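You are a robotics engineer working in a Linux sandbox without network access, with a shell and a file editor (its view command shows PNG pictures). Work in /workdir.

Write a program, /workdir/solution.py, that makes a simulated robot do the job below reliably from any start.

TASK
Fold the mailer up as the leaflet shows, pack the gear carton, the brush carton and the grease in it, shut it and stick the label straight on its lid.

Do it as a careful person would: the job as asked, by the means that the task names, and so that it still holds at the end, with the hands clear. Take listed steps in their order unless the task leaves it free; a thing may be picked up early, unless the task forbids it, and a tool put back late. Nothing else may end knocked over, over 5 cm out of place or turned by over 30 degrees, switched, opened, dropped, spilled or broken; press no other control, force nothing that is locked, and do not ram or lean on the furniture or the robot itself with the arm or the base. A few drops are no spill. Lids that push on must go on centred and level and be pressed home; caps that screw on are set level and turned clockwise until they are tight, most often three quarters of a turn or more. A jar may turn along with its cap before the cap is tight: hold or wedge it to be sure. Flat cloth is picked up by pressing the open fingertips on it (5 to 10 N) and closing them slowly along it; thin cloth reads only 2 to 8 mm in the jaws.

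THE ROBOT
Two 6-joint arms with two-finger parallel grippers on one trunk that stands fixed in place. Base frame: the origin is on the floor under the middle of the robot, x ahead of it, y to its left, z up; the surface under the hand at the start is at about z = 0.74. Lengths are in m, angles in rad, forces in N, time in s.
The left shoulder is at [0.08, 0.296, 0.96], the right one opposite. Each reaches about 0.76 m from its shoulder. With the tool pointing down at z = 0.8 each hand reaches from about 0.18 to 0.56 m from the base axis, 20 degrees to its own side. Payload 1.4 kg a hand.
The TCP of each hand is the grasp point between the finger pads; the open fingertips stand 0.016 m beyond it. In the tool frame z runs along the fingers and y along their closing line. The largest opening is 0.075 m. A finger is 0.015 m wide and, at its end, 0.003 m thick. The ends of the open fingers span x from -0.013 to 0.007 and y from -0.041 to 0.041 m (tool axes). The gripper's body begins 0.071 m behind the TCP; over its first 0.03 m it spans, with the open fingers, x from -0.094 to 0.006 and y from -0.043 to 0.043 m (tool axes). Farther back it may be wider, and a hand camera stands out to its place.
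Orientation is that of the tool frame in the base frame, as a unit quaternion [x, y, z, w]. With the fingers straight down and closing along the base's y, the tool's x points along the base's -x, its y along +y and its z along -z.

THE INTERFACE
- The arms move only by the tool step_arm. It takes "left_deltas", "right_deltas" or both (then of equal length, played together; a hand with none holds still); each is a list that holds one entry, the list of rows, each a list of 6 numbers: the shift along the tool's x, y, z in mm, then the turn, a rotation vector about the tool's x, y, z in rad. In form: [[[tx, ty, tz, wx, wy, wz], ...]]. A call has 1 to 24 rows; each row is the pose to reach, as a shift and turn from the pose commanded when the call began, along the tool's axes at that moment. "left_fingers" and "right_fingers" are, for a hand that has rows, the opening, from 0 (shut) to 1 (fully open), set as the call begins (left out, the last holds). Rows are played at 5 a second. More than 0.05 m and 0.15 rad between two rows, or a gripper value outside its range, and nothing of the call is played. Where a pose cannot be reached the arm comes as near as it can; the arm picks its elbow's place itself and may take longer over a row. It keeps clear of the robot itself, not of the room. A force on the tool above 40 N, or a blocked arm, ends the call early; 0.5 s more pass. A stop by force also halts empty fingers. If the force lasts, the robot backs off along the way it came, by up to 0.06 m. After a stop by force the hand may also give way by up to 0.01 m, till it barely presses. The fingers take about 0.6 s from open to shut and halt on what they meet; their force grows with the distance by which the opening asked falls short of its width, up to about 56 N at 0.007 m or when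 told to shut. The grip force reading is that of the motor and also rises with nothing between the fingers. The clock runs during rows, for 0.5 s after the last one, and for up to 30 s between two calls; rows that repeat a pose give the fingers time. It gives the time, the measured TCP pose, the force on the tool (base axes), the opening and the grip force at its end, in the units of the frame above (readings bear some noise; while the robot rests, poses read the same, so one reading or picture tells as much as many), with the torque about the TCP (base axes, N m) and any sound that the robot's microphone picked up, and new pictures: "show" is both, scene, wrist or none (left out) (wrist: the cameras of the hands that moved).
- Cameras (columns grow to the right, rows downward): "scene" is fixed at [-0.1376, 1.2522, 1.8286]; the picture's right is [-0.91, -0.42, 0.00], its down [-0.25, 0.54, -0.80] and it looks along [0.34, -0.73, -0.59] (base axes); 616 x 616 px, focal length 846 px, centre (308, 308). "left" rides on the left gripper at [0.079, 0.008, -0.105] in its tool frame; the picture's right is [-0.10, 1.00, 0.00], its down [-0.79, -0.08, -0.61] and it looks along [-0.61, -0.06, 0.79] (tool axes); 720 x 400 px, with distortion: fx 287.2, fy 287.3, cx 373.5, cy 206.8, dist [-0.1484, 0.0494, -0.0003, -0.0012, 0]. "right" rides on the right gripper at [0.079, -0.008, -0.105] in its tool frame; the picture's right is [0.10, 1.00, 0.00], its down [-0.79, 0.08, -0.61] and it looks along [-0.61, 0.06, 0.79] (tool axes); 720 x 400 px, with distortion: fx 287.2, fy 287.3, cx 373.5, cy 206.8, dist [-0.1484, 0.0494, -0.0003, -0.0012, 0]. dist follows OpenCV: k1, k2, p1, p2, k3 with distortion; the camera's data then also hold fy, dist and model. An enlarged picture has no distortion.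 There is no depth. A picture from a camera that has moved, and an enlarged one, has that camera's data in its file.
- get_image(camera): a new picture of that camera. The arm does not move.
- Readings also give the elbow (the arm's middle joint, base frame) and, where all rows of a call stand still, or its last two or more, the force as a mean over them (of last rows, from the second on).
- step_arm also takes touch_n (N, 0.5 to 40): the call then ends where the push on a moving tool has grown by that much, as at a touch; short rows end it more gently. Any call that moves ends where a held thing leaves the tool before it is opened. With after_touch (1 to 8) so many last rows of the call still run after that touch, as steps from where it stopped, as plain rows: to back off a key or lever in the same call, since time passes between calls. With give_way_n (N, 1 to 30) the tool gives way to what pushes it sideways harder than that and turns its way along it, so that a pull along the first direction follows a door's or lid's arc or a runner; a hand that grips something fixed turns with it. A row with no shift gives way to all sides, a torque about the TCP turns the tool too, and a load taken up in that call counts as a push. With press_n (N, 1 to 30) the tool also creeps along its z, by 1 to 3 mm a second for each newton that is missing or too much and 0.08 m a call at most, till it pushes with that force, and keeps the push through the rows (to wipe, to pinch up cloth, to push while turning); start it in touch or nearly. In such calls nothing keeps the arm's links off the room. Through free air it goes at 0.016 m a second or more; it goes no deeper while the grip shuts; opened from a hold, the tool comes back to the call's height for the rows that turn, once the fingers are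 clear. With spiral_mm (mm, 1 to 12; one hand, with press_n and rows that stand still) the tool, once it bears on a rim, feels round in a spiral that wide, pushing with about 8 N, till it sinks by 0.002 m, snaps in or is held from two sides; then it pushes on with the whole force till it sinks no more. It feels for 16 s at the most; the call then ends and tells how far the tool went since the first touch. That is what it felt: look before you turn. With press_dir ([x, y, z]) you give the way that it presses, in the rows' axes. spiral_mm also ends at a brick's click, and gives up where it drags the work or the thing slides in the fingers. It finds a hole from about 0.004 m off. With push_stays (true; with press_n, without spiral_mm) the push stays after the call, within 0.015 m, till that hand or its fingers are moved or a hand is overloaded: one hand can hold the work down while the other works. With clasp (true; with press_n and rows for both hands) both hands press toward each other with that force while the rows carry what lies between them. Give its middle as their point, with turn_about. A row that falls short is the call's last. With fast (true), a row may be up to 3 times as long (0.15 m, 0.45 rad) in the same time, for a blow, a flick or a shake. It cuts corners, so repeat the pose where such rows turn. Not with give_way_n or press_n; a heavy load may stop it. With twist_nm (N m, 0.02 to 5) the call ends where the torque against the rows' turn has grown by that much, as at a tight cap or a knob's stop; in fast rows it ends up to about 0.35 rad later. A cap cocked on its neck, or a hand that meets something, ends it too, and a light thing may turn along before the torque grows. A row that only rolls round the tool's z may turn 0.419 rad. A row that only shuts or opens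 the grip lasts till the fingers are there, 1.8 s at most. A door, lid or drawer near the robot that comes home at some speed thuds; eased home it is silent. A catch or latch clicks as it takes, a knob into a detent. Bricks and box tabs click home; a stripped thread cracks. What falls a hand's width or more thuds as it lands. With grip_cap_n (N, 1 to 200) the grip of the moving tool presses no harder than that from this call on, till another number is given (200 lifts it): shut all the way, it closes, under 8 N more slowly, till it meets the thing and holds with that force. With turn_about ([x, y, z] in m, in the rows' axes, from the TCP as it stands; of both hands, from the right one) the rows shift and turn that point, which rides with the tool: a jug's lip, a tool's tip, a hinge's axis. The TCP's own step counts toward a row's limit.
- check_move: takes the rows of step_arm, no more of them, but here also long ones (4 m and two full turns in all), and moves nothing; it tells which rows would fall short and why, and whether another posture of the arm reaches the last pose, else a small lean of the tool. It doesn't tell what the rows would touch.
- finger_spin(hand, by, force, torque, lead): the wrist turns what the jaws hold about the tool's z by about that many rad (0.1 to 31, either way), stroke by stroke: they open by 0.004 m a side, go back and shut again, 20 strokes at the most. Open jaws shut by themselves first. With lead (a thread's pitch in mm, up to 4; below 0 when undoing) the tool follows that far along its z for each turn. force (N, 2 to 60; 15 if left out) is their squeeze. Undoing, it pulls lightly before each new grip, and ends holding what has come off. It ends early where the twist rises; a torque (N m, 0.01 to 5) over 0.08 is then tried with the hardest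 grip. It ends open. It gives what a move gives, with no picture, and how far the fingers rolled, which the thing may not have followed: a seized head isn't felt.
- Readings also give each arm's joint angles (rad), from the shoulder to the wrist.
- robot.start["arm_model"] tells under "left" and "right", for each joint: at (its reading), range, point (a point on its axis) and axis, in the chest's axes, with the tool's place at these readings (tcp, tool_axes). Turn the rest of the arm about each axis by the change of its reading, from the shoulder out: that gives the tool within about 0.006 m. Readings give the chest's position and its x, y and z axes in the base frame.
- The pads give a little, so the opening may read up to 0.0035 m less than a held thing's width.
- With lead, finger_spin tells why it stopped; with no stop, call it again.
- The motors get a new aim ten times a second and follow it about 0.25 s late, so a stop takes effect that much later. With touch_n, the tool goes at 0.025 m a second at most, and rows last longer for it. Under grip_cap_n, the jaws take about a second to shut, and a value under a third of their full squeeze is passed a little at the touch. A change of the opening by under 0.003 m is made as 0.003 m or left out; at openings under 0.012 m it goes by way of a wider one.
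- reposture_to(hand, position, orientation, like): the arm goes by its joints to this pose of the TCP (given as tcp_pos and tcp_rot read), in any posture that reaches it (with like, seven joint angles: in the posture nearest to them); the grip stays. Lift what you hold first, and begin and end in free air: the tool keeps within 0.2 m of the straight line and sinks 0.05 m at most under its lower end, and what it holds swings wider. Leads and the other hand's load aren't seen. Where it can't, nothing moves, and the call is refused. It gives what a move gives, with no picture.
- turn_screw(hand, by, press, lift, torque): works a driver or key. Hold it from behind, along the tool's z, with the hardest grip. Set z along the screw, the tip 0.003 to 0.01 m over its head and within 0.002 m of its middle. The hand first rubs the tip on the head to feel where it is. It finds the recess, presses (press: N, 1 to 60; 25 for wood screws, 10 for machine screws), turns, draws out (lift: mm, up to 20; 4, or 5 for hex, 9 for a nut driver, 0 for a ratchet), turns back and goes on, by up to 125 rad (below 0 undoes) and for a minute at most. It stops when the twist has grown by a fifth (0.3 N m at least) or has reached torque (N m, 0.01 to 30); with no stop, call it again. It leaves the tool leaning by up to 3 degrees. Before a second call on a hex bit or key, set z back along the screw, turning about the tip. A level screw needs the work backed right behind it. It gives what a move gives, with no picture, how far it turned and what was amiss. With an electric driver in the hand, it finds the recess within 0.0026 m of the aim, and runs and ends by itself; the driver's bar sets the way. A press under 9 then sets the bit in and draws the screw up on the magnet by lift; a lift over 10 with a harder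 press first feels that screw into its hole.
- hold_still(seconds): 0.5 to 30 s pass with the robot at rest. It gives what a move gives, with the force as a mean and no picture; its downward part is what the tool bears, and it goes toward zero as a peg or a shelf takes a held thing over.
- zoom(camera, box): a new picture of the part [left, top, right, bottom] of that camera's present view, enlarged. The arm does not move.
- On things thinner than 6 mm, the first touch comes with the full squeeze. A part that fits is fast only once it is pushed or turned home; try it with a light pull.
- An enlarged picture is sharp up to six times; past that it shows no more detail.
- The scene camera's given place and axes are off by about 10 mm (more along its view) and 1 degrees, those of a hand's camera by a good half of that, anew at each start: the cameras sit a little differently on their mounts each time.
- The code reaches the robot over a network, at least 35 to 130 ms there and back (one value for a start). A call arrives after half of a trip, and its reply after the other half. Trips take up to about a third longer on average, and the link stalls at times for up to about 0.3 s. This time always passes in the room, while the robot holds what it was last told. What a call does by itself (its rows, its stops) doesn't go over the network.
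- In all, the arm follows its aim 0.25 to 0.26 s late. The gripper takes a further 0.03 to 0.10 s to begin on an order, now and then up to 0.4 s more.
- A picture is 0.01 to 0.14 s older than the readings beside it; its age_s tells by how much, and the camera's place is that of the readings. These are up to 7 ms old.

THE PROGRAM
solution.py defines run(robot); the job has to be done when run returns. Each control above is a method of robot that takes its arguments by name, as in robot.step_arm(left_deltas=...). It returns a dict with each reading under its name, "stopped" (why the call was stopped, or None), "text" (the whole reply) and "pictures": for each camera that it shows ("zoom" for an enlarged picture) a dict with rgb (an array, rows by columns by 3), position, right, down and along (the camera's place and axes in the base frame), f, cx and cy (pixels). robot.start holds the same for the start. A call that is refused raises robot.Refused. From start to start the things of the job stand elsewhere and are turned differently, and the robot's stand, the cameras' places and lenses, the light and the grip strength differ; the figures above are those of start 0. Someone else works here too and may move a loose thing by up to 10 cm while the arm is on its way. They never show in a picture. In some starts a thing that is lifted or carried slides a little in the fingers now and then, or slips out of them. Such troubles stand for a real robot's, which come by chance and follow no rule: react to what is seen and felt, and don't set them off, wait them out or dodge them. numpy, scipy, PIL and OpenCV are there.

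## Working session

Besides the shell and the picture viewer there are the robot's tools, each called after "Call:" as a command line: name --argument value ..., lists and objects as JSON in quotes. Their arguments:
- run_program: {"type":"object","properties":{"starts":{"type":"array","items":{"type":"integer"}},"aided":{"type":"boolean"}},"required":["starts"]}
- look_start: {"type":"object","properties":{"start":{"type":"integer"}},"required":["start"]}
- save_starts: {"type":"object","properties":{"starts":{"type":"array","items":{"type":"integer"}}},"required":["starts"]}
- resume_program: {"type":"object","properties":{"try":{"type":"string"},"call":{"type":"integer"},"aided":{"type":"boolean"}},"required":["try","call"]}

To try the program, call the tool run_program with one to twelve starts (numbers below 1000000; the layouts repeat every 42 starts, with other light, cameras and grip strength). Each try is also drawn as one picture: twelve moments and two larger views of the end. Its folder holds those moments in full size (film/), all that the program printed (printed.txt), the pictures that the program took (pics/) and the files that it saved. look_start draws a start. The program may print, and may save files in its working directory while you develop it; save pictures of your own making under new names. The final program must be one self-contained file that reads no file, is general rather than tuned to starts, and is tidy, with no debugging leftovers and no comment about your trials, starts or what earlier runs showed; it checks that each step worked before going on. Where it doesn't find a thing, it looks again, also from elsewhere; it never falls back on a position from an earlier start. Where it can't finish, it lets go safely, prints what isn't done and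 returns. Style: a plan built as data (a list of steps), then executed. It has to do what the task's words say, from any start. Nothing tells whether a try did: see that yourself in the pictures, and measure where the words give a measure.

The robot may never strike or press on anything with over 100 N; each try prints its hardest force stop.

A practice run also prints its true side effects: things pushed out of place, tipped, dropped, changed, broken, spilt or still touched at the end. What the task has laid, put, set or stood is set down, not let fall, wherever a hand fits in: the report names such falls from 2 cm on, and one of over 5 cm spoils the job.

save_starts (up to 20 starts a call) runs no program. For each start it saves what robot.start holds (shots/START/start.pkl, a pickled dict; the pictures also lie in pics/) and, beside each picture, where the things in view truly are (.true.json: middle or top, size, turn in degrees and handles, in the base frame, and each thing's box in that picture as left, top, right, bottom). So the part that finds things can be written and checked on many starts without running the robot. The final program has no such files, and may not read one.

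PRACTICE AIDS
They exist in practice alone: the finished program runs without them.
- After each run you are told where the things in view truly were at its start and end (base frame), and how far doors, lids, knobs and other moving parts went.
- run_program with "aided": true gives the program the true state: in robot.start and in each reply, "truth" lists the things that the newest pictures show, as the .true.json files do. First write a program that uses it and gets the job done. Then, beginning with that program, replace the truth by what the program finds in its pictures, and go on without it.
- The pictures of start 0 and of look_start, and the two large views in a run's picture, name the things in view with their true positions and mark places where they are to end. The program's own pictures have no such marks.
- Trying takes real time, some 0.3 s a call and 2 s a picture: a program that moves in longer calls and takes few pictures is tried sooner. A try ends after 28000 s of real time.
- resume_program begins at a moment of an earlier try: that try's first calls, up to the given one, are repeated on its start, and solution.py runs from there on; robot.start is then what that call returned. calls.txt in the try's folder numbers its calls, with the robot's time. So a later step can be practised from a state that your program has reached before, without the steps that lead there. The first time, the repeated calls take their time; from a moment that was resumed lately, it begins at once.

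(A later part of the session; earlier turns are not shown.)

```bash
cd /workdir; cat src/d_arm.py src/f_hand.py src/g_fold.py
```

```text
# ---------------------------------------------------------------- the arms and their errors
# The motors' readings miss the real hand by millimetres and degrees. Each arm gets a model of that:
# joint offsets, sag, small shifts of each joint's axis and of the camera, fitted to pictures of the blank.

TIP = pose([-0.001, 0, 0.016])
DEG = np.pi / 180
ERROR_MEAN = np.r_[np.zeros(6), np.array([0, 0.03, 0.015, 0.28, 0.46, 0]) * DEG,
                   0, 0, -0.002, 0, -0.85 * DEG, 0, np.zeros(36)]
ERROR_SPREAD = np.r_[0.01, 0.01, 0.012, 0.06, 0.035, 0.045, np.array([1e-3, 0.02, 0.02, 0.06, 0.08, 1e-3]) * DEG,
                     0.014, 0.005, 0.003, 0.004, 0.005, 0.01,
                     np.ravel([[shift * MM] * 3 + [6e-4] * 3 for shift in (0.3, 1.8, 2.2, 0.5, 0.6)]),
                     [0.0045] * 3, [0.004] * 3]
PLAY = np.array([0, 0, 0, 0.1, 0.07, 0]) * DEG
STIFFNESS = np.array([80.0, 80, 80, 10, 10, 10])
FRICTION = np.array([0.13, 0.23, 0.18, 0.1, 0.25, 0.18]) * DEG
NO_PUSH = np.zeros(3)


class Failed(Exception):
    """A step did not work out."""


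class Arm:
    def __init__(self, name, start):
        self.name = name
        self.side = 1 if name == "left" else -1
        chest = pose(start["chest position"], turn(rotvec(np.array(start["chest axes"]).T)))
        self.chain = Chain(start["arm_model"][name], chest)
        self.real = Chain(start["arm_model"][name], chest)
        self.take_reading(start)
        self.mount = inverse(self.read) @ View(start["pictures"][name]).frame
        self.set_errors(ERROR_MEAN.copy())
        self.resync()

    def take_reading(self, reply):
        rotation = Rotation.from_quat(reply[self.name + "_tcp_rot"]).as_matrix()
        self.read = pose(reply[self.name + "_tcp_pos"], rotation)
        self.q = self.chain.solve(self.read, np.array(reply[self.name + "_joint angles"])[self.chain.used])[0]
        self.width = reply[self.name + "_gripper_width"]

    def resync(self):
        """Take the present pose for the commanded one."""
        self.command, self.q_command, self.q_aim, self.lead = self.read, self.q, self.q, np.zeros(6)
        self.aim, self.push = self.tip, NO_PUSH

    def set_errors(self, errors):
        self.errors = errors
        frame = np.eye(4)
        for k, (point, axis) in enumerate(zip(self.chain.point, self.chain.axis)):
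            frame = frame @ pose(point) @ nudge(errors[12 + 6 * k:18 + 6 * k]) @ pose(-point)
            self.real.point[k], self.real.axis[k] = apply(frame, point), frame[:3, :3] @ axis
            frame = frame @ hinge(point, axis, errors[k])
        self.real.tool = frame @ self.chain.tool @ TIP
        self.camera = inverse(TIP) @ self.mount @ nudge(errors[-6:])

    def weight_torques(self, q):
        tool, points, axes = self.chain.forward(q)
        centres = [(points[k] + points[k + 1]) / 2 for k in (1, 2, 3)] + [points[5], apply(tool, [-0.04, 0, -0.1])]
        torques = np.zeros(6)
        for k, (centre, mass) in enumerate(zip(centres, (1.2, 1.0, 0.45, 0.4, 0.7)), 2):
            lever = centre - points[:k]
            torques[:k] -= 9.81 * mass * (axes[:k, 0] * lever[:, 1] - axes[:k, 1] * lever[:, 0])
        return torques

    def sag(self, q):
        torques = self.weight_torques(q)
        return self.errors[6:12] * torques + PLAY * np.tanh(torques / 0.05)

    def tip_at(self, q):
        """Real pose of the fingertips' middle for these joint readings."""
        return self.real.forward(q + self.sag(q))[0]

    @property
    def strain(self):
        """The joints' torques against what the hand touches."""
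        return STIFFNESS * (self.q_command - self.lead - self.q)

    @property
    def tip(self):
        return self.tip_at(self.q - self.errors[6:12] * self.strain)

    def levers(self, q):
        """Joint torques for each newton at the fingertips."""
        tool, points, axes = self.chain.forward(q)
        return np.cross(axes, apply(tool, TIP[:3, 3]) - points)

    @property
    def force(self):
        """The force with which the fingertips push, from the joints' give."""
        weights = 1 / (STIFFNESS * FRICTION.clip(0.2 * DEG))
        return np.linalg.lstsq(self.levers(self.q) * weights[:, None], self.strain * weights, rcond=None)[0]

    def joints_for(self, tip, near):
        """Joint readings that bring the real fingertips to this pose, and their margin to the joints' ends."""
        q, margin = self.real.solve(tip, near)
        return q - self.sag(q), margin

    def order(self, q, push):
        """The tool pose to command next, leading the joints by their friction and by their give under the push."""
        self.lead = np.clip(self.lead + 2 * (q - self.q_aim), -FRICTION, FRICTION)
        self.q_aim, self.aim, self.push = q, self.tip_at(q), push
        self.q_command = q + self.lead + (1 / STIFFNESS + self.errors[6:12]) * (self.levers(q) @ push)
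        self.command = self.chain.forward(self.q_command)[0]
        return self.command

    def camera_model(self, q):
        """The real camera pose, with its derivatives (in its own axes) by the errors and by the joints."""
        tip, points, axes = self.real.forward(q + self.sag(q))
        frame = tip @ self.camera
        back, lever = frame[:3, :3].T, frame[:3, 3] - points
        joints = np.vstack([back @ np.cross(axes, lever).T, back @ axes.T])
        columns = [joints, joints * self.weight_torques(q)]
        link = np.eye(3)
        for k in range(6):
            columns.append(np.block([[back @ link, back @ np.cross(link.T, lever[k]).T],
                                     [np.zeros((3, 3)), back @ link]]))
            link = turn(axes[k] * (q[k] - self.chain.at[k] + self.errors[k])) @ link
        return frame, np.hstack(columns + [np.eye(6)]), joints


class Survey:
    """Fits both arms' errors, the scene camera's pose and the blank's places to all sightings of the flat blank."""

    def __init__(self, arms, scene_frame):
        self.arms, self.given = arms, scene_frame
        self.scene_error = np.zeros(6)
        self.places, self.sightings = [], []

    @property
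    def scene(self):
        return self.given @ nudge(self.scene_error)

    def blank(self, index=-1):
        return flat_pose(*self.places[index], BENCH + CARD / 2)

    def new_place(self, frame):
        self.places.append(np.r_[frame[:2, 3], heading(frame)])

    def add(self, camera, in_box, covariance):
        q = self.arms[camera].q.copy() if camera in HANDS else None
        self.sightings.append((camera, q, len(self.places) - 1, in_box, covariance))

    def solve(self, rounds=3):
        n = len(ERROR_MEAN)
        slots = {"left": slice(0, n), "right": slice(n, 2 * n), "scene": slice(2 * n, 2 * n + 6)}
        spread = np.r_[ERROR_SPREAD, ERROR_SPREAD, [0.01] * 3, [0.012] * 3, np.ones(3 * len(self.places))]
        for _ in range(rounds):
            x = np.r_[self.arms["left"].errors, self.arms["right"].errors, self.scene_error, np.ravel(self.places)]
            normal = np.diag(spread ** -2)
            pull = normal @ (np.r_[ERROR_MEAN, ERROR_MEAN, np.zeros(6), np.ravel(self.places)] - x)
            for camera, q, place, in_box, covariance in self.sightings:
                jacobian = np.zeros((6, len(x)))
                noise = covariance + np.diag([3e-4] * 3 + [6e-4] * 3) ** 2
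                if camera == "scene":
                    frame, jacobian[:, slots[camera]] = self.scene, np.eye(6)
                else:
                    frame, jacobian[:, slots[camera]], joints = self.arms[camera].camera_model(q)
                    noise = noise + (joints * (np.array([1.6, 0.4, 0.1, 0.7, 0.4, 0.3]) * 1e-3) ** 2) @ joints.T
                blank, back = self.blank(place), frame[:3, :3].T
                first = 2 * n + 6 + 3 * place
                jacobian[:3, first:first + 2] = -back[:, :2]
                jacobian[:, first + 2] = -np.r_[back @ np.cross(UP, frame[:3, 3] - blank[:3, 3]), back @ UP]
                error = twist(inverse(frame) @ blank @ in_box)
                weight = np.linalg.inv(noise)
                if len(self.sightings) > 8 and np.linalg.norm(error[:3]) < 0.015:
                    weight /= 1 + error @ weight @ error / 40
                normal += jacobian.T @ weight @ jacobian
                pull += jacobian.T @ weight @ error
            x += np.linalg.solve(normal, pull)
            for name in HANDS:
                self.arms[name].set_errors(x[slots[name]])
            self.scene_error, self.places = x[slots["scene"]], list(x[2 * n + 6:].reshape(-1, 3))
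        self.covariance = np.linalg.inv(normal)
        for arm in self.arms.values():
            arm.aim = arm.tip_at(arm.q_aim)


def tool_axes(facing, lean=0.0, towards=0.0):
    """Fingers down with the camera looking to the heading facing, then the tips leant out to a heading (degrees)."""
    upright = turn(UP * facing * DEG) @ np.diag([-1.0, 1.0, -1.0])
    return turn(np.array([np.sin(towards * DEG), -np.cos(towards * DEG), 0]) * lean * DEG) @ upright


def waypoints(path):
    """A path as a list of (pose, push)."""
    return [point if isinstance(point, tuple) else (point, NO_PUSH)
            for point in (path if isinstance(path, list) else [path])]


class Rig:
    """The robot, driven by real fingertip poses."""

    def __init__(self, robot):
        self.robot = robot
        self.arms = {name: Arm(name, robot.start) for name in HANDS}
        self.reply = robot.start

    def note(self, reply):
        self.reply = reply
        for arm in self.arms.values():
            arm.take_reading(reply)
        return reply

    def look(self, camera):
        return View(self.robot.get_image(camera=camera)["pictures"][camera])

    def zoom(self, camera, box):
        return View(self.robot.zoom(camera=camera, box=[int(v) for v in box])["pictures"]["zoom"])

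    def rows(self, paths, pace):
        """Each hand's joints and push, row by row; raises Failed where a row can't be reached."""
        paths = {name: waypoints(path) for name, path in paths.items()}
        last = {name: (self.arms[name].aim, self.arms[name].push) for name in paths}
        joints = {name: self.arms[name].q_aim for name in paths}
        rows = []
        for k in range(max(len(path) for path in paths.values())):
            goal = {name: path[min(k, len(path) - 1)] for name, path in paths.items()}
            count = 1
            for name in paths:
                step = twist(inverse(last[name][0]) @ goal[name][0])
                needs = (np.linalg.norm(step[:3]) / pace, np.linalg.norm(step[3:]) / min(0.11, 10 * pace),
                         np.linalg.norm(goal[name][1] - last[name][1]) / 2.5)
                count = max(count, int(np.ceil(max(needs) - 0.05)))
            for share in np.arange(1, count + 1) / count:
                row = {}
                for name in paths:
                    (a, push_a), (b, push_b) = last[name], goal[name]
                    joints[name], margin = self.arms[name].joints_for(blend(a, b, share), joints[name])
                    if margin < 0.03:
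                        raise Failed(f"the {name} hand can't reach {np.round(b[:3, 3], 3)}")
                    row[name] = joints[name], push_a + share * (push_b - push_a)
                rows.append(row)
            last = goal
        return rows

    def move(self, paths, pace=0.03, fingers=None, rest=1, **options):
        """Follow lists of fingertip poses, each with a push if need be, at pace metres a row."""
        rows = self.rows(paths, pace)
        rows += [rows[-1]] * rest
        for name, width in (fingers or {}).items():
            options[name + "_fingers"] = float(np.clip(width / 0.075, 0, 1))
        size = int(np.ceil(len(rows) / np.ceil(len(rows) / 24)))
        for first in range(0, len(rows), size):
            for name in paths:
                arm = self.arms[name]
                origin = inverse(arm.command)
                deltas = [twist(origin @ arm.order(*row[name])) for row in rows[first:first + size]]
                options[name + "_deltas"] = [np.round(np.array(deltas) / [MM, MM, MM, 1, 1, 1], 5).tolist()]
            reply = self.note(self.robot.step_arm(**options))
            if reply["stopped"] or "out of reach" in reply["text"]:
                for name in paths:
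                    self.arms[name].resync()
                raise Failed(reply["stopped"] or "a hand fell short of its path")
        return reply

    def wait(self, seconds):
        self.note(self.robot.hold_still(seconds=seconds))

    def settle(self, name, target, within=0.7 * MM, tries=4):
        """Bring a free hand onto the target in spite of the joints' friction."""
        arm = self.arms[name]
        for _ in range(tries):
            miss = target[:3, 3] - arm.tip[:3, 3]
            if np.linalg.norm(miss) < within:
                break
            self.move({name: pose(arm.aim[:3, 3] + miss, target[:3, :3])}, 0.004)


# ---------------------------------------------------------------- hand poses at the box
# Places are in mm in the box frame, z above the bench. Side 1 is as written, side -1 its mirror image.

CREASE_MOMENT = 0.8
WORKER = {1: "right", -1: "left"}
HOLDER = {1: "left", -1: "right"}
SECTIONS = np.array([(0, -5, 6, 2.5), (30, -36, 8, 6), (48, -52, 8, 14), (66, -95, 8, 24), (87, -95, 8, 24)])


def finger_points(width=0.0):
    """Points on both fingers in the fingertip frame."""
    points = []
    for up in np.r_[0:30:1.5, 30:88:4]:
        x0, x1, thick = (np.interp(up, SECTIONS[:, 0], SECTIONS[:, k]) for k in (1, 2, 3))
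        points += [(x, s * (width / MM / 2 + y), -up) for x in np.linspace(x0, x1, 4) for y in (0, thick) for s in (1, -1)]
    return np.array(points) * MM


def hand_axes(side, facing, pitch=0.0, roll=0.0):
    """Tool axes in the box frame. Facing 0 looks to the back, 90 to the left; pitch leans the fingertips
    the way the hand faces, roll to the left of that."""
    upright = turn(UP * (90 + side * facing) * DEG) @ np.diag([-1.0, 1.0, -1.0])
    return upright @ turn([-side * roll * DEG, 0, 0]) @ turn([0, -pitch * DEG, 0])


def hand_at(side, x, y, z, axes, point=(0, 0)):
    """Fingertip pose in the box frame that puts this point of the fingertips at the place."""
    place = np.array([side * x, y, z]) * MM - UP * CARD / 2
    return pose(place, hand_axes(side, *axes)) @ pose([-point[0] * MM, -side * point[1] * MM, 0])


def behind(frame, panel, side, spot, edge, axes):
    """Fingertip pose at which the shut fingers touch a panel's outer face. The tips aim at a spot of the flat
    pattern, or nearer to the edge beyond it where the edge would else meet the fingers high up."""
    for x, y in np.linspace(spot, edge, 30):
        tip = pose(apply(frame, [side * x * MM, y * MM, 0]), hand_axes(side, *axes))
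        points = apply(inverse(frame) @ tip, SHUT_FINGERS)
        depth = np.where(_inside(PANELS[panel][3], points[:, :2] / MM), points[:, 2], -1.0)
        if SHUT_FINGERS[depth.argmax(), 2] > -23 * MM:
            break
    tip[:3, 3] -= frame[:3, 2] * (depth.max() + CARD / 2)
    return tip


SHUT_FINGERS = finger_points()


# ---------------------------------------------------------------- folding

BRIDGE = (-90, 32, 0)
CORNER = (6, 0)


class Move:
    """Paths of the hands in the box frame, with the pace and the options to play them by."""

    def __init__(self, paths, pace=0.03, fingers=None, dwell=0.0, exact=False, **options):
        self.paths = {name: waypoints(path) for name, path in paths.items()}
        self.pace, self.fingers, self.dwell, self.exact, self.options = pace, fingers, dwell, exact, options


def to_world(job, path):
    """A path of poses, or poses with pushes, from the box frame to the base frame."""
    return [(job.box @ tip, job.box[:3, :3] @ push) for tip, push in waypoints(path)]


def go(job, paths, pace=0.03, fingers=None, **options):
    return job.rig.move({name: to_world(job, path) for name, path in paths.items()}, pace, fingers, **options)


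def play(job, moves):
    for move in moves:
        go(job, move.paths, move.pace, move.fingers, **move.options)
        if move.exact:
            for name, path in move.paths.items():
                finish_push(job, name, *path[-1])
        if move.dwell:
            job.rig.wait(move.dwell)
        job.rep('.', *move.paths)


def finish_push(job, name, tip, push):
    """Get the fingers right to the end of a push."""
    arm, way, aim = job.rig.arms[name], unit(push), tip
    for _ in range(3):
        short = (tip - inverse(job.box) @ arm.tip)[:3, 3] @ way
        if abs(short) < 0.8 * MM:
            break
        aim = pose(np.clip(short, -0.006, 0.006) * way) @ aim
        go(job, {name: (aim, push)})


def raised(tip, rise):
    return pose(tip[:3, 3] + UP * rise * MM, tip[:3, :3])


def shifted(tip, side, x, y, z):
    return pose(np.array([side * x, y, z]) * MM) @ tip


def press(newtons):
    return np.array([0.0, 0.0, -newtons])


def slack(path):
    return [tip for tip, _ in path]


def spring_back(peak):
    return 0.6 * (peak - 8)


def grip_bridge(job, name, side, x):
    """Pinch the card between two slots, with the fingertips' corners in the slots."""
    arm = job.rig.arms[name]
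    down = hand_at(side, x + 0.8, 0, 2, BRIDGE, CORNER)
    go(job, {name: [raised(down, 70), raised(down, 8)]}, fingers={name: 0.055})
    offset = np.zeros(3)
    for _ in range(3):
        aim = pose(offset) @ down
        go(job, {name: [raised(aim, 6), aim, (aim, press(6))]}, 0.005)
        miss = (down - inverse(job.box) @ arm.tip)[:3, 3] * [1, 1, 0]
        job.rep('bridge', name)
        if abs(miss[0]) < 1.5 * MM:
            break
        offset += miss
    go(job, {name: (aim, press(6))}, fingers={name: 0.0}, grip_cap_n=35, rest=8)
    job.rep('pinched', name)
    if not 0.031 < arm.width < 0.037:
        raise Failed("the fingers missed the slots")
    job.grip = hand_at(side, x + 0.8, 0, 0.5, BRIDGE, CORNER)
    go(job, {name: job.grip})


def tilted(y, angle):
    """The box tilted about a line on the bench that runs across it."""
    return hinge(np.array([0, y * MM, -CARD / 2]), [1, 0, 0], angle * DEG)


def arc(angles, crease, side, contact, first, last, force=0.0, grip=0.0):
    """Path that folds a crease from one angle to another by pushing on a panel.
    While the panel is low, a push toward the crease keeps its edge from sliding down the finger."""
    panel, spot, edge, stances = contact
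    path = []
    for angle in np.linspace(first, last, int(np.ceil(abs(last - first) / 8)) + 1):
        frame = panel_frames({**angles, crease: angle})[panel]
        axes = [np.interp(angle, list(stances), values) for values in zip(*stances.values())]
        inward = np.cross(frame[:3, :3] @ np.r_[PANELS[crease][2], 0], frame[:3, 2])
        push = force * frame[:3, 2] + grip * max(np.cos(angle * DEG), 0) * inward
        path.append((behind(frame, panel, side, spot, edge, axes), push))
    return path


def hold_down(name, tip, width, newtons=15):
    """Pin the card to the bench with both fingertips."""
    return [Move({name: [raised(tip, 80), raised(tip, 8)]}, fingers={name: width * MM}, grip_cap_n=200),
            Move({name: [tip, (tip, press(newtons))]}, 0.006)]


def lift_off(name, tip):
    return [Move({name: [tip, raised(tip, 8)]}, 0.006), Move({name: raised(tip, 80)})]
```

```bash
cd /workdir; cat src/h_walls.py src/i_sides.py dev/job.py dev/e1.py dev/e_tilt.py
```

```text
def floor_hold(side):
    return hand_at(side, -30, 29, 3, (-90, 35, 0), CORNER)


def chain_hold(side):
    return hand_at(side, -190, 0, 3, (0, 15, 0), CORNER)


def front_moves(angles, side, peak):
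    """The finger's flank pushes the wall's edge until the wall is steep, then the fingertips press it down."""
    name, now = WORKER[side], angles["front"]
    contact = ("front", (45, -104), (45, -113), {30: (90, 30, -22), 100: (90, 30, -5)})
    path = arc(angles, "front", side, contact, now, peak, 2.6, 3.0)
    first = shifted(path[0][0], side, 0, -8, -2)
    back = slack(arc(angles, "front", side, contact, peak - 6, spring_back(peak) - 15))
    return [Move({name: [raised(first, 70), raised(first, 8), first]}, fingers={name: 0.0}),
            Move({name: [path[0][0]] + path[:2]}, 0.005), Move({name: path[2:4]}, 0.006), Move({name: path[4:8]}, 0.006),
            Move({name: path[8:]}, 0.007, exact=True, dwell=3),
            Move({name: back + [raised(back[-1], 50)]}, 0.015)]


def back_moves(angles, side, peak):
    """The finger lifts the tuck from its side, and from upright on presses the lid."""
    name, now = WORKER[side], angles["back"]
    stances = {27: (0, 10, 55), 90: (30, 10, 30), 150: (50, 0, 20)}
    tuck, lid = ("tuck", (55, 242), (77, 242), stances), ("lid", (50, 185), (82, 222), stances)
    first = arc(angles, "back", side, tuck, now - 7, now - 7)[0][0]
    away = shifted(first, side, 45, 0, 10)
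    rise = arc({**angles, "lid": 6}, "back", side, tuck, now, 92, 0.8)
    over = arc({**angles, "lid": 4}, "back", side, lid, 112, peak, 1.1)
    back = slack(arc(angles, "back", side, lid, peak - 6, spring_back(peak) - 15))
    return [Move({name: [raised(away, 60), away, first]}, fingers={name: 0.0}),
            Move({name: rise}, 0.018), Move({name: over}, 0.018, exact=True, dwell=3),
            Move({name: back + [shifted(back[-1], side, 60, 0, 20)]}, 0.025)]


def wall_grip(side):
    return hand_at(side, -52, -HALF_DEPTH, 37, (-90, 30, 0))


def take_wall_moves(angles, side):
    """Pinch the front wall near the holder's end of it, and stand the box firmly on the bench."""
    name, grip = HOLDER[side], wall_grip(side)
    over = shifted(grip, side, 0, -50 * np.cos(angles["front"] * DEG), 0)
    return [Move({name: [raised(over, 80), raised(over, 30)]}, fingers={name: 0.032}, grip_cap_n=200),
            Move({name: over}, 0.01),
            Move({name: [blend(over, grip, 0.5), grip]}, 0.002, fingers={name: 0.0}, rest=4),
            Move({name: (grip, press(8))}, 0.005)]


def leave_wall_moves(side):
    name, grip = HOLDER[side], wall_grip(side)
    return [Move({name: grip}), Move({name: grip}, fingers={name: 0.028}, rest=2),
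            Move({name: [raised(grip, 30), raised(grip, 80)]}, 0.02)]


def side_hold(side):
    return hand_at(side, -128, 0, 3, (-90, 25, 0), CORNER)


def ear_moves(angles, side, end, peak):
    """Push an ear round from its outer face, far enough for it to spring back to square."""
    name, ear = WORKER[side], f"{WORKER[side]} {end} ear"
    sign = 1 if end == "back" else -1
    stances = {0: (-50, -15, 30), 80: (-50, -12, 30), 145: (-55, 0, 42)} if end == "back" else {0: (-48, -10, 15), 90: (-55, 0, 15)}
    contact = (ear, (127, 90 * sign), (127, 103 * sign), stances)
    path = arc(angles, ear, side, contact, angles[ear], peak, 1.1)
    back = slack(arc(angles, ear, side, contact, peak - 8, spring_back(peak) - 25))
    first = shifted(path[0][0], side, 0, 9 * sign, 0)
    if end == "back":
        way_in = [shifted(first, side, 60, -25, 70), shifted(first, side, 45, 0, 25), shifted(first, side, 25, 0, 3)]
    else:
        way_in = [raised(first, 70)]
    return [Move({name: way_in + [first]}, 0.02, fingers={name: 0.0}),
            Move({name: path}, 0.008, exact=True, dwell=2),
            Move({name: back + [shifted(back[-1], side, 20, -15 * sign, 45)]}, 0.012)]


def raise_side_moves(angles, side):
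    """The holder rocks the box up so that a finger gets under the side flap's end and swings it upright."""
    worker, holder, grip = WORKER[side], HOLDER[side], wall_grip(side)
    reach = HALF_LENGTH if angles[holder + " outer"] > 45 else 214
    rocked = hinge(np.array([-side * reach * MM, 0, -CARD / 2]), [0, -side, 0], np.arcsin(38 / (213 + reach)))
    contact = (worker + " inner", (200, 0), (212, 0), {15: (0, 35, 32), 55: (0, 35, 28), 90: (0, 35, 8)})
    path = arc(angles, worker + " outer", side, contact, 18, 91, 0.8, 0.8)
    under = shifted(path[0][0], side, 5, 0, 0)
    away = shifted(under, side, 22, 0, 0)
    return [Move({worker: [raised(away, 90), raised(away, 40)]}, fingers={worker: 0.0}),
            Move({holder: [grip, rocked @ grip]}, 0.005),
            Move({worker: [away, under]}, 0.01),
            Move({holder: [grip, (grip, press(8))], worker: path[0]}, 0.004),
            Move({worker: path}, 0.014)]


def roll_side_moves(angles, side):
    """One finger rolls the inner wall over and down, the other comes down behind the outer wall; then they shut."""
    name = WORKER[side]

    def at(roll, width):
        top = min(roll, 95) if roll < 150 else 90
        frame = panel_frames({name + " outer": 91, name + " top": top, name + " inner": roll - top})[name + " inner"]
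        x, _, z = apply(frame, np.array([side * 194, 0, -1.4]) * MM) / MM + [0, 0, 1.4]
        pad = side * x + np.interp(roll, (60, 110), (2.5, 0))
        tip = hand_at(side, pad, 0, z, (0, 30, np.interp(roll, (0, 60), (8, 0))), (3, width / 2))
        return tip, 2.2 * frame[:3, 2] * (roll < 125 or UP)

    moves = [Move({name: shifted(at(0, 50)[0], side, 8, 0, 3)}, fingers={name: 0.05}),
             Move({name: [at(roll, 50) for roll in range(0, 51, 10)]}, 0.007),
             Move({name: [at(roll, 50) for roll in range(60, 101, 10)]}, 0.007)]
    for roll, width in ((118, 42), (138, 33), (158, 23)):
        moves.append(Move({name: at(roll, width)}, 0.005, fingers={name: width * MM}))
    shut = at(180, 10)[0]
    return moves + [Move({name: shut}, 0.004, fingers={name: 0.0}, grip_cap_n=20, rest=8),
                    Move({name: (shut, press(6))}, rest=2),
                    Move({name: shut}, fingers={name: 0.03}, grip_cap_n=200, rest=2),
                    Move({name: [raised(shut, 45), raised(shut, 90)]}, 0.02)]
import re

class Job:
    def __init__(s,robot):
        s.spy,s.rig,s.survey=begin(robot); s.box=s.survey.blank(); s.angles={n:0.0 for n in CREASES}
        s.gauge=s.box@inverse(true_box(s.spy.truth)); s.grip=None; s.held={}
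    def tbox(s):
        th=s.spy.now
        if 'mailer' not in th: return None
        keep={n:t for n,t in th.items() if n=='mailer' or NAMES.get(n) in('front','back','left outer','right outer')}
        if len(keep)<3: 
            T=flat_pose(*th['mailer']['centre'][:2],th['mailer']['yaw']*DEG,0.7414)
        else: T=true_box(keep)
        T=s.gauge@T; T[2,3]=BENCH+CARD/2; return T
    def look(s,*a):
        if 'DRY' in globals(): return
        s.rig.look('scene')
        T=s.tbox()
        if T is not None: s.box=T
        for n,t in s.spy.now.items():
            if n in NAMES: s.angles[NAMES[n]]=t['now']
    def rep(s,tag,*hands):
        out=[tag]
        if 'DRY' in globals(): return say(tag,DRY.report())
        for h in hands:
            a=s.rig.arms[h]; out+=[h[0].upper(),(apply(inverse(s.box),a.tip[:3,3])*1e3+[0,0,1.4]).round().astype(int),'m',(s.box[:3,:3].T@(a.aim-a.tip)[:3,3]*1e3).round().astype(int),'F',(s.box[:3,:3].T@a.force).round(1),'w',round(a.width*1e3)]
        out+=['raw',[round(np.linalg.norm(s.rig.reply[h+'_force'])) for h in HANDS]]
        T=s.tbox()
        if T is not None:
            D=inverse(s.box)@T; m=s.spy.now['mailer']; out+=['| box',np.r_[D[:2,3]*1e3,heading(D)/DEG].round().astype(int),round(m['centre'][2]*1e3-741),m.get('tilt')]
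        say(re.sub(r'\[ +','[',re.sub(' +',' ',' '.join(map(str,out)))),s.spy.angles())
    def sync(s):
        if 'DRY' in globals(): return
        for n,t in s.spy.now.items():
            if n in NAMES: s.angles[NAMES[n]]=t['now']
    def shot(s,size=0.4,z=0.05): scene_zoom(s.rig,s.survey,apply(s.box,[0,0,z]),size)
    def ck(s,tag):
        r=s.rig.robot; rp=s.rig.reply; s.rig.robot=None; s.rig.reply=None; n=s.spy.n; s.n=n; s.view0=s.__dict__.get('view0') 
        register(); pickle.dump(s,open(f'ck_{tag}.pkl','wb')); s.rig.robot=r; s.rig.reply=rp; say(f'## ck {tag} call {n} t {s.spy.t}')
def start(robot,ck=None):
    global JOB
    JOB=start_(robot,ck); return JOB
def start_(robot,ck):
    if getattr(robot,'fake',0)==2 or robot.start['t']>0:
        job=load(ck); job.spy=Spy(robot,job.n); job.rig.robot=job.spy; job.rig.reply=robot.start
        if getattr(robot,'fake',0)==2: robot.adopt(job.rig)
        return job
    job=Job(robot); job.survey.sv=View(robot.start['pictures']['scene']); return job
def boxpose(x,y,yaw): return flat_pose(x,y,(yaw-90)*DEG,BENCH+CARD/2)
def carry(job,A,W,rise=6):
    job.rig.move({A:[raised(job.box@job.grip,rise),raised(W@job.grip,rise),W@job.grip]},0.012); job.box=W; job.rep('moved',A)
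def peek(job,*cams):
    for c in cams: job.rig.look(c); job.sync(); job.rep('seen '+c)

def ready(job,s): play(job,[Move({WORKER[s]:hand_at(s,210,-30,140,(0,10,15))})])
def run(robot):
    job=start(robot,'/workdir/runs/033_start25/ck_walls.pkl'); rig=job.rig; s=-1
    job.angles.update(front=83,back=78,lid=4)
    ready(job,-s)
    play(job,take_wall_moves(job.angles,s)); job.grip=wall_grip(s); carry(job,HOLDER[s],boxpose(0.43,0.02,0),1); play(job,leave_wall_moves(s))
    ready(job,-s); job.look(); job.rep('posed')
    for s in (-1,1):
        play(job,hold_down(HOLDER[s],side_hold(s),52)); ready(job,s)
        for end in ('back','front'):
            play(job,ear_moves(job.angles,s,end,146)); job.angles[f'{WORKER[s]} {end} ear']=84
        ready(job,s); play(job,lift_off(HOLDER[s],side_hold(s))); ready(job,-s)
    park(rig); job.look(); job.rep('ears'); job.shot(0.35); job.ck('ears')
    s=-1
    play(job,take_wall_moves(job.angles,s)); ready(job,s); job.ck('taken')
    play(job,raise_side_moves(job.angles,s)); job.angles['left outer']=91; job.shot(0.35)
    play(job,roll_side_moves(job.angles,s)); peek(job,'left'); job.shot(0.35)

def boxpose(x,y,yaw): return flat_pose(x,y,(yaw-90)*DEG,BENCH+CARD/2)
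def carry(job,A,W,rise=6):
    job.rig.move({A:[raised(job.box@job.grip,rise),raised(W@job.grip,rise),W@job.grip]},0.012); job.box=W; job.rep('moved',A)
def tilt(job,A,y,top,dwell=2):
    P=lambda a:(raised(tilted(y,a)@job.grip,1),press(min(2,abs(a)/8)))
    sg=np.sign(top); last=0
    for a in (20*sg,40*sg,top):
        go(job,{A:[P(b) for b in np.linspace(last,a,4)[1:]]},0.012); last=a; job.rep(f'tilt {a}',A)
    job.rig.wait(dwell); job.shot()
    go(job,{A:[raised(tilted(y,b)@job.grip,1) for b in np.linspace(top,0,8)[1:]]},0.015); job.rep('level',A); job.sync()
def run(robot):
    job=start(robot); rig=job.rig; A='left'
    grip_bridge(job,A,1,86)
    carry(job,A,boxpose(0.40,-0.02,45)); job.ck('moved')
    tilt(job,A,56.5,-62); tilt(job,A,-56.5,58)
    go(job,{A:job.grip},fingers={A:0.05},grip_cap_n=200,rest=2); go(job,{A:raised(job.grip,70)}); job.look(); job.rep('free'); job.ck('tilted'); job.shot()
```

```bash
cd /workdir; cat dev/harness.py dev/truth.py dev/dry.py dev/kin.py dev/build.sh dev/last.sh
```

```text
import sys,types,hashlib
def register():
    for nm in ('<run_path>','__main__','builtins_sol'):
        if nm=='__main__' and __name__=='__main__': continue
        m=types.ModuleType(nm); m.__dict__.update(globals()); sys.modules[nm]=m
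class Spy:
    def __init__(s,robot,n=0):
        s._r=robot; s.n=n; s.start=robot.start; s.Refused=robot.Refused; s.truth={}; s.log=[]; s.seen(robot.start)
    def seen(s,r):
        s.now={t['name']:t for t in r.get('truth',[])}; s.truth.update(s.now); s.t=r.get('t',getattr(s,'t',0))
    def __getattr__(s,name):
        def call(**kw):
            r=getattr(s._r,name)(**kw); s.n+=1; s.seen(r)
            s.log.append((s.n,name,{k:v for k,v in r.items() if k not in('pictures','text','truth')},{k:v for k,v in s.now.items()}))
            for line in r['text'].split('\n'):
                if 'sound' in line or 'heard' in line or 'click' in line or 'thud' in line or 'reach' in line: say('   >>',s.n,line[:150])
            return r
        return call
    def __reduce__(s): return (type(None),())
    def angles(s,*names):
        a={NAMES[k]:t['now'] for k,t in s.now.items() if k in NAMES}
        return ' '.join(f"{''.join(w[0] for w in k.split()) if ' ' in k else k}={v:.0f}" for k,v in a.items() if (k in names if names else abs(v)>1.5))
def say(*a):
    with open('log.txt','a') as f: print(*a,file=f)
def save(tag,spy,state):
    register(); pickle.dump(state,open(f'ck_{spy.n}.pkl','wb')); say(f'## ck {tag} call {spy.n} t {spy.t}')
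def load(path):
    register(); return pickle.load(open(path,'rb'))
def begin(robot):
    """calibrated rig, cached per start"""
    spy=Spy(robot); rig=Rig(spy)
    key='/workdir/dev/cache/'+hashlib.md5(np.array(robot.start['pictures']['scene']['position']).tobytes()).hexdigest()[:8]+'.pkl'
    if os.path.exists(key):
        survey=load(key)
        for h in HANDS: rig.arms[h].mount=survey.arms[h].mount; rig.arms[h].set_errors(survey.arms[h].errors); rig.arms[h].resync()
        survey.arms=rig.arms; park(rig)
    else:
        survey=first_survey(rig); park(rig); sight_blank(rig,survey,'scene'); survey.solve()
        if getattr(robot,'fake',0)==1: return spy,rig,survey
        for h in HANDS: calibrate(rig,survey,h,12); park(rig,[h])
        register(); pickle.dump(survey,open('cache_'+os.path.basename(key),'wb'))
    return spy,rig,survey
def scene_zoom(rig,survey,centre,size):
    v=View(rig.robot.start['pictures']['scene']) if not hasattr(survey,'sv') else survey.sv
    uv=v.project(np.array([centre]),survey.scene)[0]; h=v.f[0]*size/2/np.linalg.norm(survey.scene[:3,3]-centre)
    h=max(h,52); uv=np.clip(uv,h,616-h)
    return rig.zoom('scene',[uv[0]-h,uv[1]-h,uv[0]+h,uv[1]+h])
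def axes(facing,pitch=0,roll=0):
    """pitch: tips towards facing; roll: tips towards the left of facing"""
    return turn(UP*facing*DEG)@np.diag([-1.,1,-1])@turn([-roll*DEG,0,0])@turn([0,-pitch*DEG,0])
class Lab:
    def __init__(s,robot):
        s.spy,s.rig,s.survey=begin(robot); s.B=s.survey.blank(); s.L,s.R=s.rig.arms['left'],s.rig.arms['right']
    def at(s,x,y,z,facing,pitch=0,roll=0,off=0,ox=0):
        return s.B@pose(np.array([x,y,z])*MM-[0,0,CARD/2],axes(facing+90,pitch,roll))@pose([-ox*MM,-off*MM,0])
    def F(s,*f): return s.B[:3,:3]@np.array(f,float)
    def loc(s,a,off=0,ox=0): return apply(inverse(s.B),apply(a.tip,[ox*MM,off*MM,0]))*1e3+[0,0,1.4]
    def rep(s,tag,a,off=0,ox=0): say(tag,s.loc(a,off,ox).round(1),'w',round(a.width*1e3,1),'F',(s.B[:3,:3].T@a.force).round(1),s.spy.angles(),'| box',s.drift())
    def drift(s):
        if 'mailer' not in s.spy.now: return None
        T=inverse(s.B)@true_box(s.spy.now); return np.r_[T[:2,3]*1e3,heading(T)/DEG].round(1)
    def relook(s,cam):
        s.survey.new_place(s.B); ok=sight_blank(s.rig,s.survey,cam); s.survey.solve(); s.B=s.survey.blank(); say('relook',ok,s.drift())

import json,pickle,os
np.set_printoptions(precision=2,suppress=True,linewidth=200)
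def true_things(s):
    th={}
    for c in ['scene','left','right']:
        for t in json.load(open(f'/workdir/shots/{s%42}/pics/000_{c}.true.json'))['things']: th[t['name']]=t
    return th
NAMES={'mailer front wall':'front','mailer back wall':'back','mailer lid':'lid','mailer tuck flap':'tuck'}
for s_ in('left','right'):
    for a_,b_ in(('front ear',)*2,('back ear',)*2,('outer wall','outer'),('wall top','top'),('inner wall','inner'),('lid wing','wing')): NAMES[f'mailer {s_} {a_}']=f'{s_} {b_}'
PIV={'front':(0,-56.5),'back':(0,56.5),'lid':(0,114.5),'tuck':(0,224.2)}
for g_,s_ in((1,'right'),(-1,'left')):
    for n_,p_ in {'front ear':(90,-86.2),'back ear':(90,86.15),'outer':(93.2,0),'top':(151.3,0),'inner':(158.1,0),'wing':(82.2,167.7)}.items(): PIV[s_+' '+n_]=(g_*p_[0],p_[1])
def true_box(th):
    A=[(0,0)];B=[th['mailer']['centre'][:2]]
    for n,t in th.items():
        if n in NAMES: A.append(PIV[NAMES[n]]);B.append(t['pivot'][:2])
    A=np.array(A)*MM;B=np.array(B); a=A-A.mean(0);b=B-B.mean(0)
    yaw=np.arctan2((a[:,0]*b[:,1]-a[:,1]*b[:,0]).sum(),(a*b).sum())
    T=flat_pose(0,0,yaw,0.7414); T[:2,3]=B.mean(0)-T[:2,:2]@A.mean(0); return T
def draw_rim(view,frame,S=2):
    im=cv2.resize(view.rgb[...,::-1],None,fx=S,fy=S,interpolation=cv2.INTER_CUBIC)
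    for p in view.project(RIM_POINTS,frame):
        if np.isfinite(p).all() and abs(p).max()<3000: cv2.circle(im,tuple(np.round(((p+.5)*S-.5)*16).astype(int)),12,(255,0,255),-1,cv2.LINE_AA,4)
    return im
"""kinematic dry run: python3 dev/dry.py START | python3 dev/dry.py START CKFILE"""
import os,sys; os.environ['OMP_NUM_THREADS']='1'; os.environ['OPENBLAS_NUM_THREADS']='1'
os.makedirs('/tmp/dry',exist_ok=True); os.chdir('/tmp/dry')
if os.path.exists('log.txt'): os.remove('log.txt')
import runpy,pickle,numpy as np
G=runpy.run_path('/workdir/solution.py'); G=G['run'].__globals__
from scipy.spatial.transform import Rotation
exec(open('/workdir/dev/coll.py').read(),G); CX,CZ=pickle.load(open('/workdir/dev/coll3.pkl','rb'))
def box_gaps(job,h,tip,width):
    pts=G['apply'](tip,np.vstack([G['finger_points'](width)[::3],G['apply'](G['inverse'](G['TIP']),G['HC'][-129:])])); out={'bench':pts[G['apply'](G['inverse'](tip),pts)[:,2]<-0.025,2].min()-0.74}
    for n,F in G['panel_frames'](job.angles).items():
        p=G['apply'](G['inverse'](job.box@F),pts)*1e3; o=np.array(G['PANELS'][n][3],np.float32)
        p=p[(np.abs(p[:,2])<15)&(p[:,:2]>o.min(0)-15).all(1)&(p[:,:2]<o.max(0)+15).all(1)]
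        if len(p): out[n]=min(np.hypot(max(0,-G['cv2'].pointPolygonTest(o,(float(a),float(b)),True)),c) for a,b,c in p)/1e3-0.0014
    return out
class Fake:
    fake=1
    class Refused(Exception): pass
    def __init__(s,n):
        s.start=pickle.load(open(f'/workdir/shots/{n}/start.pkl','rb')); s.start['truth']=list(G['true_things'](n).values())
        s.r={k:v for k,v in s.start.items() if k!='pictures'}; s.r['text']=''; s.r['pictures']={}
        s.arms={h:G['Arm'](h,s.start) for h in G['HANDS']}; s.T={h:a.read for h,a in s.arms.items()}; s.q={h:a.q for h,a in s.arms.items()}; s.calls=0; s.pics=0
        if len(sys.argv)>2:
            s.fake=2
    def adopt(s,rig):
        for h,a in rig.arms.items(): s.T[h]=a.command; s.q[h]=a.q_command; s.put(h)
    mins={}; aims={'left':[],'right':[]}
    def low(s,k,v): s.mins[k]=min(s.mins.get(k,9),v)
    def report(s):
        t=' '.join(f"{k}={v*1e3-(15 if ':' in k else 0):.0f}" for k,v in s.mins.items() if v<0.025); s.mins={}; return t
    def put(s,h):
        s.r[h+'_tcp_pos']=s.T[h][:3,3].tolist(); s.r[h+'_tcp_rot']=Rotation.from_matrix(s.T[h][:3,:3]).as_quat().tolist(); s.r[h+'_joint angles']=np.insert(s.q[h],2,0).tolist()
    def step_arm(s,**k):
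        s.calls+=1; Q={h:[] for h in s.T}
        for h in s.T:
            if h+'_deltas' in k:
                rows=np.array(k[h+'_deltas'][0]); assert len(rows)<=24; T0=s.T[h]
                for d in rows:
                    T=T0@G['nudge'](d*[1e-3,1e-3,1e-3,1,1,1]); e=G['twist'](G['inverse'](s.T[h])@T)
                    assert np.linalg.norm(e[:3])<0.05 and np.linalg.norm(e[3:])<0.15,e
                    s.T[h]=T; s.q[h],m=s.arms[h].chain.solve(T,s.q[h]); Q[h].append(s.q[h]); s.low('joint '+h[0],m/10)
                s.put(h)
                if h+'_fingers' in k: s.r[h+'_gripper_width']=k[h+'_fingers']*0.075 if 'grip_cap_n' not in k else {35:0.034,200:k[h+'_fingers']*0.075}.get(k['grip_cap_n'],0.002)
        s.r['t']+=len(rows)*0.2+0.5
        for i in range(len(rows)):
            c={h:G['cloud'](s.arms[h].chain,Q[h][i] if Q[h] else s.q[h],CX) for h in s.T}; s.low('arms',G['arm_gap'](*c.values()))
            for h in s.T: s.low('body '+h[0],G['body_gap'](c[h],CZ))
        job=G.get('JOB')
        if job:
            for h in s.T:
                a=job.rig.arms[h]
                for q in s.aims[h]:
                    for n,g in box_gaps(job,h,a.tip_at(q),s.r[h+'_gripper_width']).items(): s.low(h[0].upper()+':'+n,g+0.015)
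                s.aims[h]=[]
                if Q[h]: s.T0,s.q0=s.T[h],s.q[h]; s.q[h]=a.q_aim+a.lead*0; s.T[h]=a.chain.forward(s.q[h])[0]; s.put(h); s.T[h],s.q[h]=s.T0,s.q0
        return dict(s.r)
    def hold_still(s,**k): return dict(s.r)
    def get_image(s,camera): s.pics+=1; return dict(text='',pictures={camera:s.start['pictures'][camera]},truth=s.start['truth'])
    def zoom(s,camera,box): s.pics+=1; return dict(text='',pictures={'zoom':s.start['pictures'][camera]},truth=s.start['truth'])
_order=G['Arm'].order
def order(a,q,push): Fake.aims[a.name].append(q); return _order(a,q,push)
G['Arm'].order=order
f=Fake(int(sys.argv[1])); G['DRY']=f
try: G['run'](f)
finally: print(open('log.txt').read())
print('dry ok: calls',f.calls,'pics',f.pics,'t',round(f.r['t']))
exec(open('/workdir/dev/lib.py').read()); exec(open('/workdir/dev/coll.py').read()); CX,CZ=pickle.load(open('/workdir/dev/coll3.pkl','rb'))
st=pickle.load(open('/workdir/shots/25/start.pkl','rb')); arms={h:Arm(h,st) for h in HANDS}
def ik(ch,T):
    """closed form seed, wrist point"""
    S=ch.point[0]; 
    best=(None,-9)
    w=apply(T,[-0.044,0,-0.2]); j1=np.arctan2(w[1]-S[1],w[0]-S[0])
    q=np.array([j1,0.4,1.4,1.0,1.57,0.0])
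    R=turn(UP*-j1)@T[:3,:3]; z=R[:,2]
    q[4]=1.571+np.arcsin(np.clip(z[1],-1,1))*SG
    for j6 in (0,1.4,-1.4):
        q[5]=j6; qq,m=ch.solve(T,q)
        if m>best[1] and m!=-1: best=(qq,m)
        if m>0: break
    return best
ch=arms['right'].chain; q=np.array([0,0.4,1.4,1.0,1.57+.3,0]); SG=np.sign(ch.forward(q)[0][1,2])
def clear(h,tip):
    a=arms[h]; q,m=ik(a.chain,tip@inverse(TIP))
    if q is None: return None,-99,None
    c=cloud(a.chain,q,CX); n=len(HC)
    bench=min((c[0][n:,2]-c[1][n:]).min(),c[0][n-129:n,2].min())-BENCH
    return q,min(m*100,body_gap(c,CZ)*1000,bench*1000+15),c
def boxpose(x,y,yaw): return flat_pose(x,y,(yaw-90)*DEG,BENCH+CARD/2)
def wall_pinch(x,face,pitch,theta,r=37):
    """tip pose in box frame pinching the front wall; face=+1 faces +X"""
    up=hand_at(1,x,-56.5,r+1.4,(-90*face,pitch,0))
    return hinge(np.array([0,-56.5*MM,0]),[-1,0,0],(theta-90)*DEG)@up
def why(h,tip,q0=None):
    a=arms[h]
    if q0 is None: q,m=ik(a.chain,tip@inverse(TIP))
    else:
        q,m=a.chain.solve(tip@inverse(TIP),q0)
        if m==-1: q=None
    if q is None: return (-99,'x'),None,None
    c=cloud(a.chain,q,CX); n=len(HC)
    bench=(c[0][n:,2]-c[1][n:]).min()-BENCH
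    mm=np.minimum(q-a.chain.low,a.chain.high-q)
    return min((m*200,str(mm.argmin()+1)),(body_gap(c,CZ)*1000,'p'),(bench*1000+15,'b')),q,c
def margin(B,moves,every=1):
    """moves: list of Move in box frame"""
    q={}; c={}; worst=(99,' ')
    for mv in moves:
        P={h:waypoints(p) for h,p in mv.paths.items()}
        n=max(map(len,P.values()),default=0)
        for k in sorted(set(range(0,n,every))|({n-1} if n else set())):
            for h,p in P.items():
                w,q[h],c[h]=why(h,B@p[min(k,len(p)-1)][0],q.get(h)); worst=min(worst,(w[0],h[0]+w[1]))
                if worst[0]<-9: return (-9,worst[1])
            if len(c)==2: worst=min(worst,(arm_gap(*c.values())*1000,'aa'))
    return worst
def table(moves,W,xs=(0.34,0.39,0.44),ys=(-0.06,0.04),every=3):
    print('yaw ',' | '.join(' '.join(f'{w:4d}' for w in W) for y in ys))
    for x in xs: print(x,' | '.join(' '.join("%2.0f%-2s"%margin(boxpose(x,y,w),moves,every) for w in W) for y in ys))
def gaps(angles,tip,width):
    pts=apply(tip,np.vstack([finger_points(width)[::2],apply(inverse(TIP),HC[-129:])])); hi=apply(inverse(tip),pts)[:,2]<-0.025
    out={'bench':pts[hi,2].min()*1e3+1.4}
    for n,F in panel_frames(angles).items():
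        p=apply(inverse(F),pts)*1e3; o=np.array(PANELS[n][3],np.float32)
        p=p[(np.abs(p[:,2])<15)&(p[:,:2]>o.min(0)-15).all(1)&(p[:,:2]<o.max(0)+15).all(1)]
        if len(p): out[n]=min(np.hypot(max(0,-cv2.pointPolygonTest(o,(float(a),float(b)),True)),c) for a,b,c in p)-1.4
    return ' '.join(f"{''.join(w[0] for w in k.split()) if ' ' in k else k}={v:.0f}" for k,v in out.items() if v<12)
from scipy import ndimage
DM={}
for n_,(*_,o_) in PANELS.items():
    o_=np.array(o_); lo_=o_.min(0)-40; im_=np.ones((o_.max(0)+40-lo_).astype(int)[::-1]+1,np.uint8); cv2.fillPoly(im_,[np.round((o_-lo_)*16).astype(np.int32)],0,shift=4); DM[n_]=(lo_,ndimage.distance_transform_edt(im_))
def _dense(x,y,z,step=7):
    g=np.stack(np.meshgrid(*[np.linspace(a,b,max(2,int(abs(b-a)/step)+1)) for a,b in(x,y,z)]),-1).reshape(-1,3); lo,hi=g.min(0),g.max(0)
    return g[((g==lo)|(g==hi)).sum(1)>=1]*MM
BODY=np.vstack([_dense((-95,8),(-45,45),(-87,-117),10),_dense((64,98),(-22,22),(-104,-138),9),_dense((0,62),(-8,8),(-125,-140),9),_dense((-78,-10),(-32,32),(-125,-230),16)])
_FP={}
def hand_pts(width):
    if width not in _FP: _FP[width]=np.vstack([finger_points(width),BODY])
    return _FP[width]
def pgaps(frames,tip,width,skip=(),above=0):
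    P=hand_pts(width); P=P[P[:,2]<=-above*MM]; pts=apply(tip,P); out={}
    for n,F in frames.items():
        if n in skip: continue
        p=apply(inverse(F),pts)*1e3; lo,D=DM[n]; ij=np.round(p[:,:2]-lo).astype(int); ok=(ij>=0).all(1)&(ij<D.shape[::-1]).all(1)&(np.abs(p[:,2])<40)
        if ok.any(): out[n]=np.hypot(D[ij[ok,1],ij[ok,0]],p[ok,2]).min()-1.4
    out['bench']=pts[P[:,2]<-0.025,2].min()*1e3+1.4
    return out
def short(k): return ''.join(w[0] for w in k.split()) if ' ' in k else k
def gaps(angles,tip,width,lim=12): return ' '.join(f"{short(k)}={v:.0f}" for k,v in pgaps(panel_frames(angles),tip,width).items() if v<lim)
def best_stances(hand,keys,boxes,other=None,grid=None,smooth=0.12,cap=40,width=0.0,gain=3):
    """keys: list of (label, angles, tipfunc(axes)->tip, contact panels)"""
    grid=grid or [(f,p,r) for f in range(-120,121,30) for p in (-15,0,15,30,45) for r in range(-45,61,15)]
    oc=[why(other[0],B@other[1])[2] for B in boxes] if other else None
    S=[];Wy=[]
    for lab,ang,fn,skip in keys:
        fr=panel_frames(ang); row=[];wy=[]
        for ax in grid:
            tip=fn(ax)
            if tip is None: row.append(-99); wy.append('-'); continue
            g=pgaps(fr,tip,width,skip); k=min(g,key=g.get); m=(g[k]*gain,short(k))
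            if m[0]>10:
                for i,B in enumerate(boxes):
                    w,q,c=why(hand,B@tip); m=min(m,w)
                    if m[0]<10: break
                    if oc: m=min(m,(arm_gap(c,oc[i])*1e3,'aa'))
            row.append(min(m[0],cap)); wy.append(m[1])
        S.append(np.array(row)); Wy.append(wy)
    R=np.array([hand_axes(1,*a) for a in grid]); D=np.degrees(np.arccos(np.clip((np.einsum('aij,bij->ab',R,R)-1)/2,-1,1)))
    cost=[(cap-s)**2/cap for s in S]; acc=cost[0]; back=[]
    for c in cost[1:]:
        t=acc[:,None]+smooth*D**2/40; back.append(t.argmin(0)); acc=t.min(0)+c
    i=acc.argmin(); seq=[i]
    for b in back[::-1]: i=b[i]; seq.append(i)
    for (lab,*_),i,s,wy in zip(keys,seq[::-1],S,Wy): print(lab,grid[i],f'{s[i]:.0f}{wy[i]} (best {s.max():.0f}, n {int((s>=min(cap,30)).sum())})')
#!/bin/bash
cd /workdir; mkdir -p dev/cache; for f in runs/*/cache_*.pkl; do [ -f $f ] && mv $f dev/cache/${f##*cache_}; done
cat src/*.py dev/truth.py dev/harness.py dev/job.py $1 > solution.py; python3 -m py_compile solution.py
#!/bin/bash
# show log of newest run (or given number) and montage its pictures
cd /workdir; d=$(ls -d runs/${1:-*}* | tail -1); echo $d; cat $d/log.txt | tail -${2:-80}; tail -5 $d/printed.txt
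rm -f v/m1.png; f=$(ls $d/pics/*.png | grep -v 000_ | tail -${3:-6}); [ -n "$f" ] && python3 dev/mont.py v/m1.png 2 ${4:-0.8} $f
```

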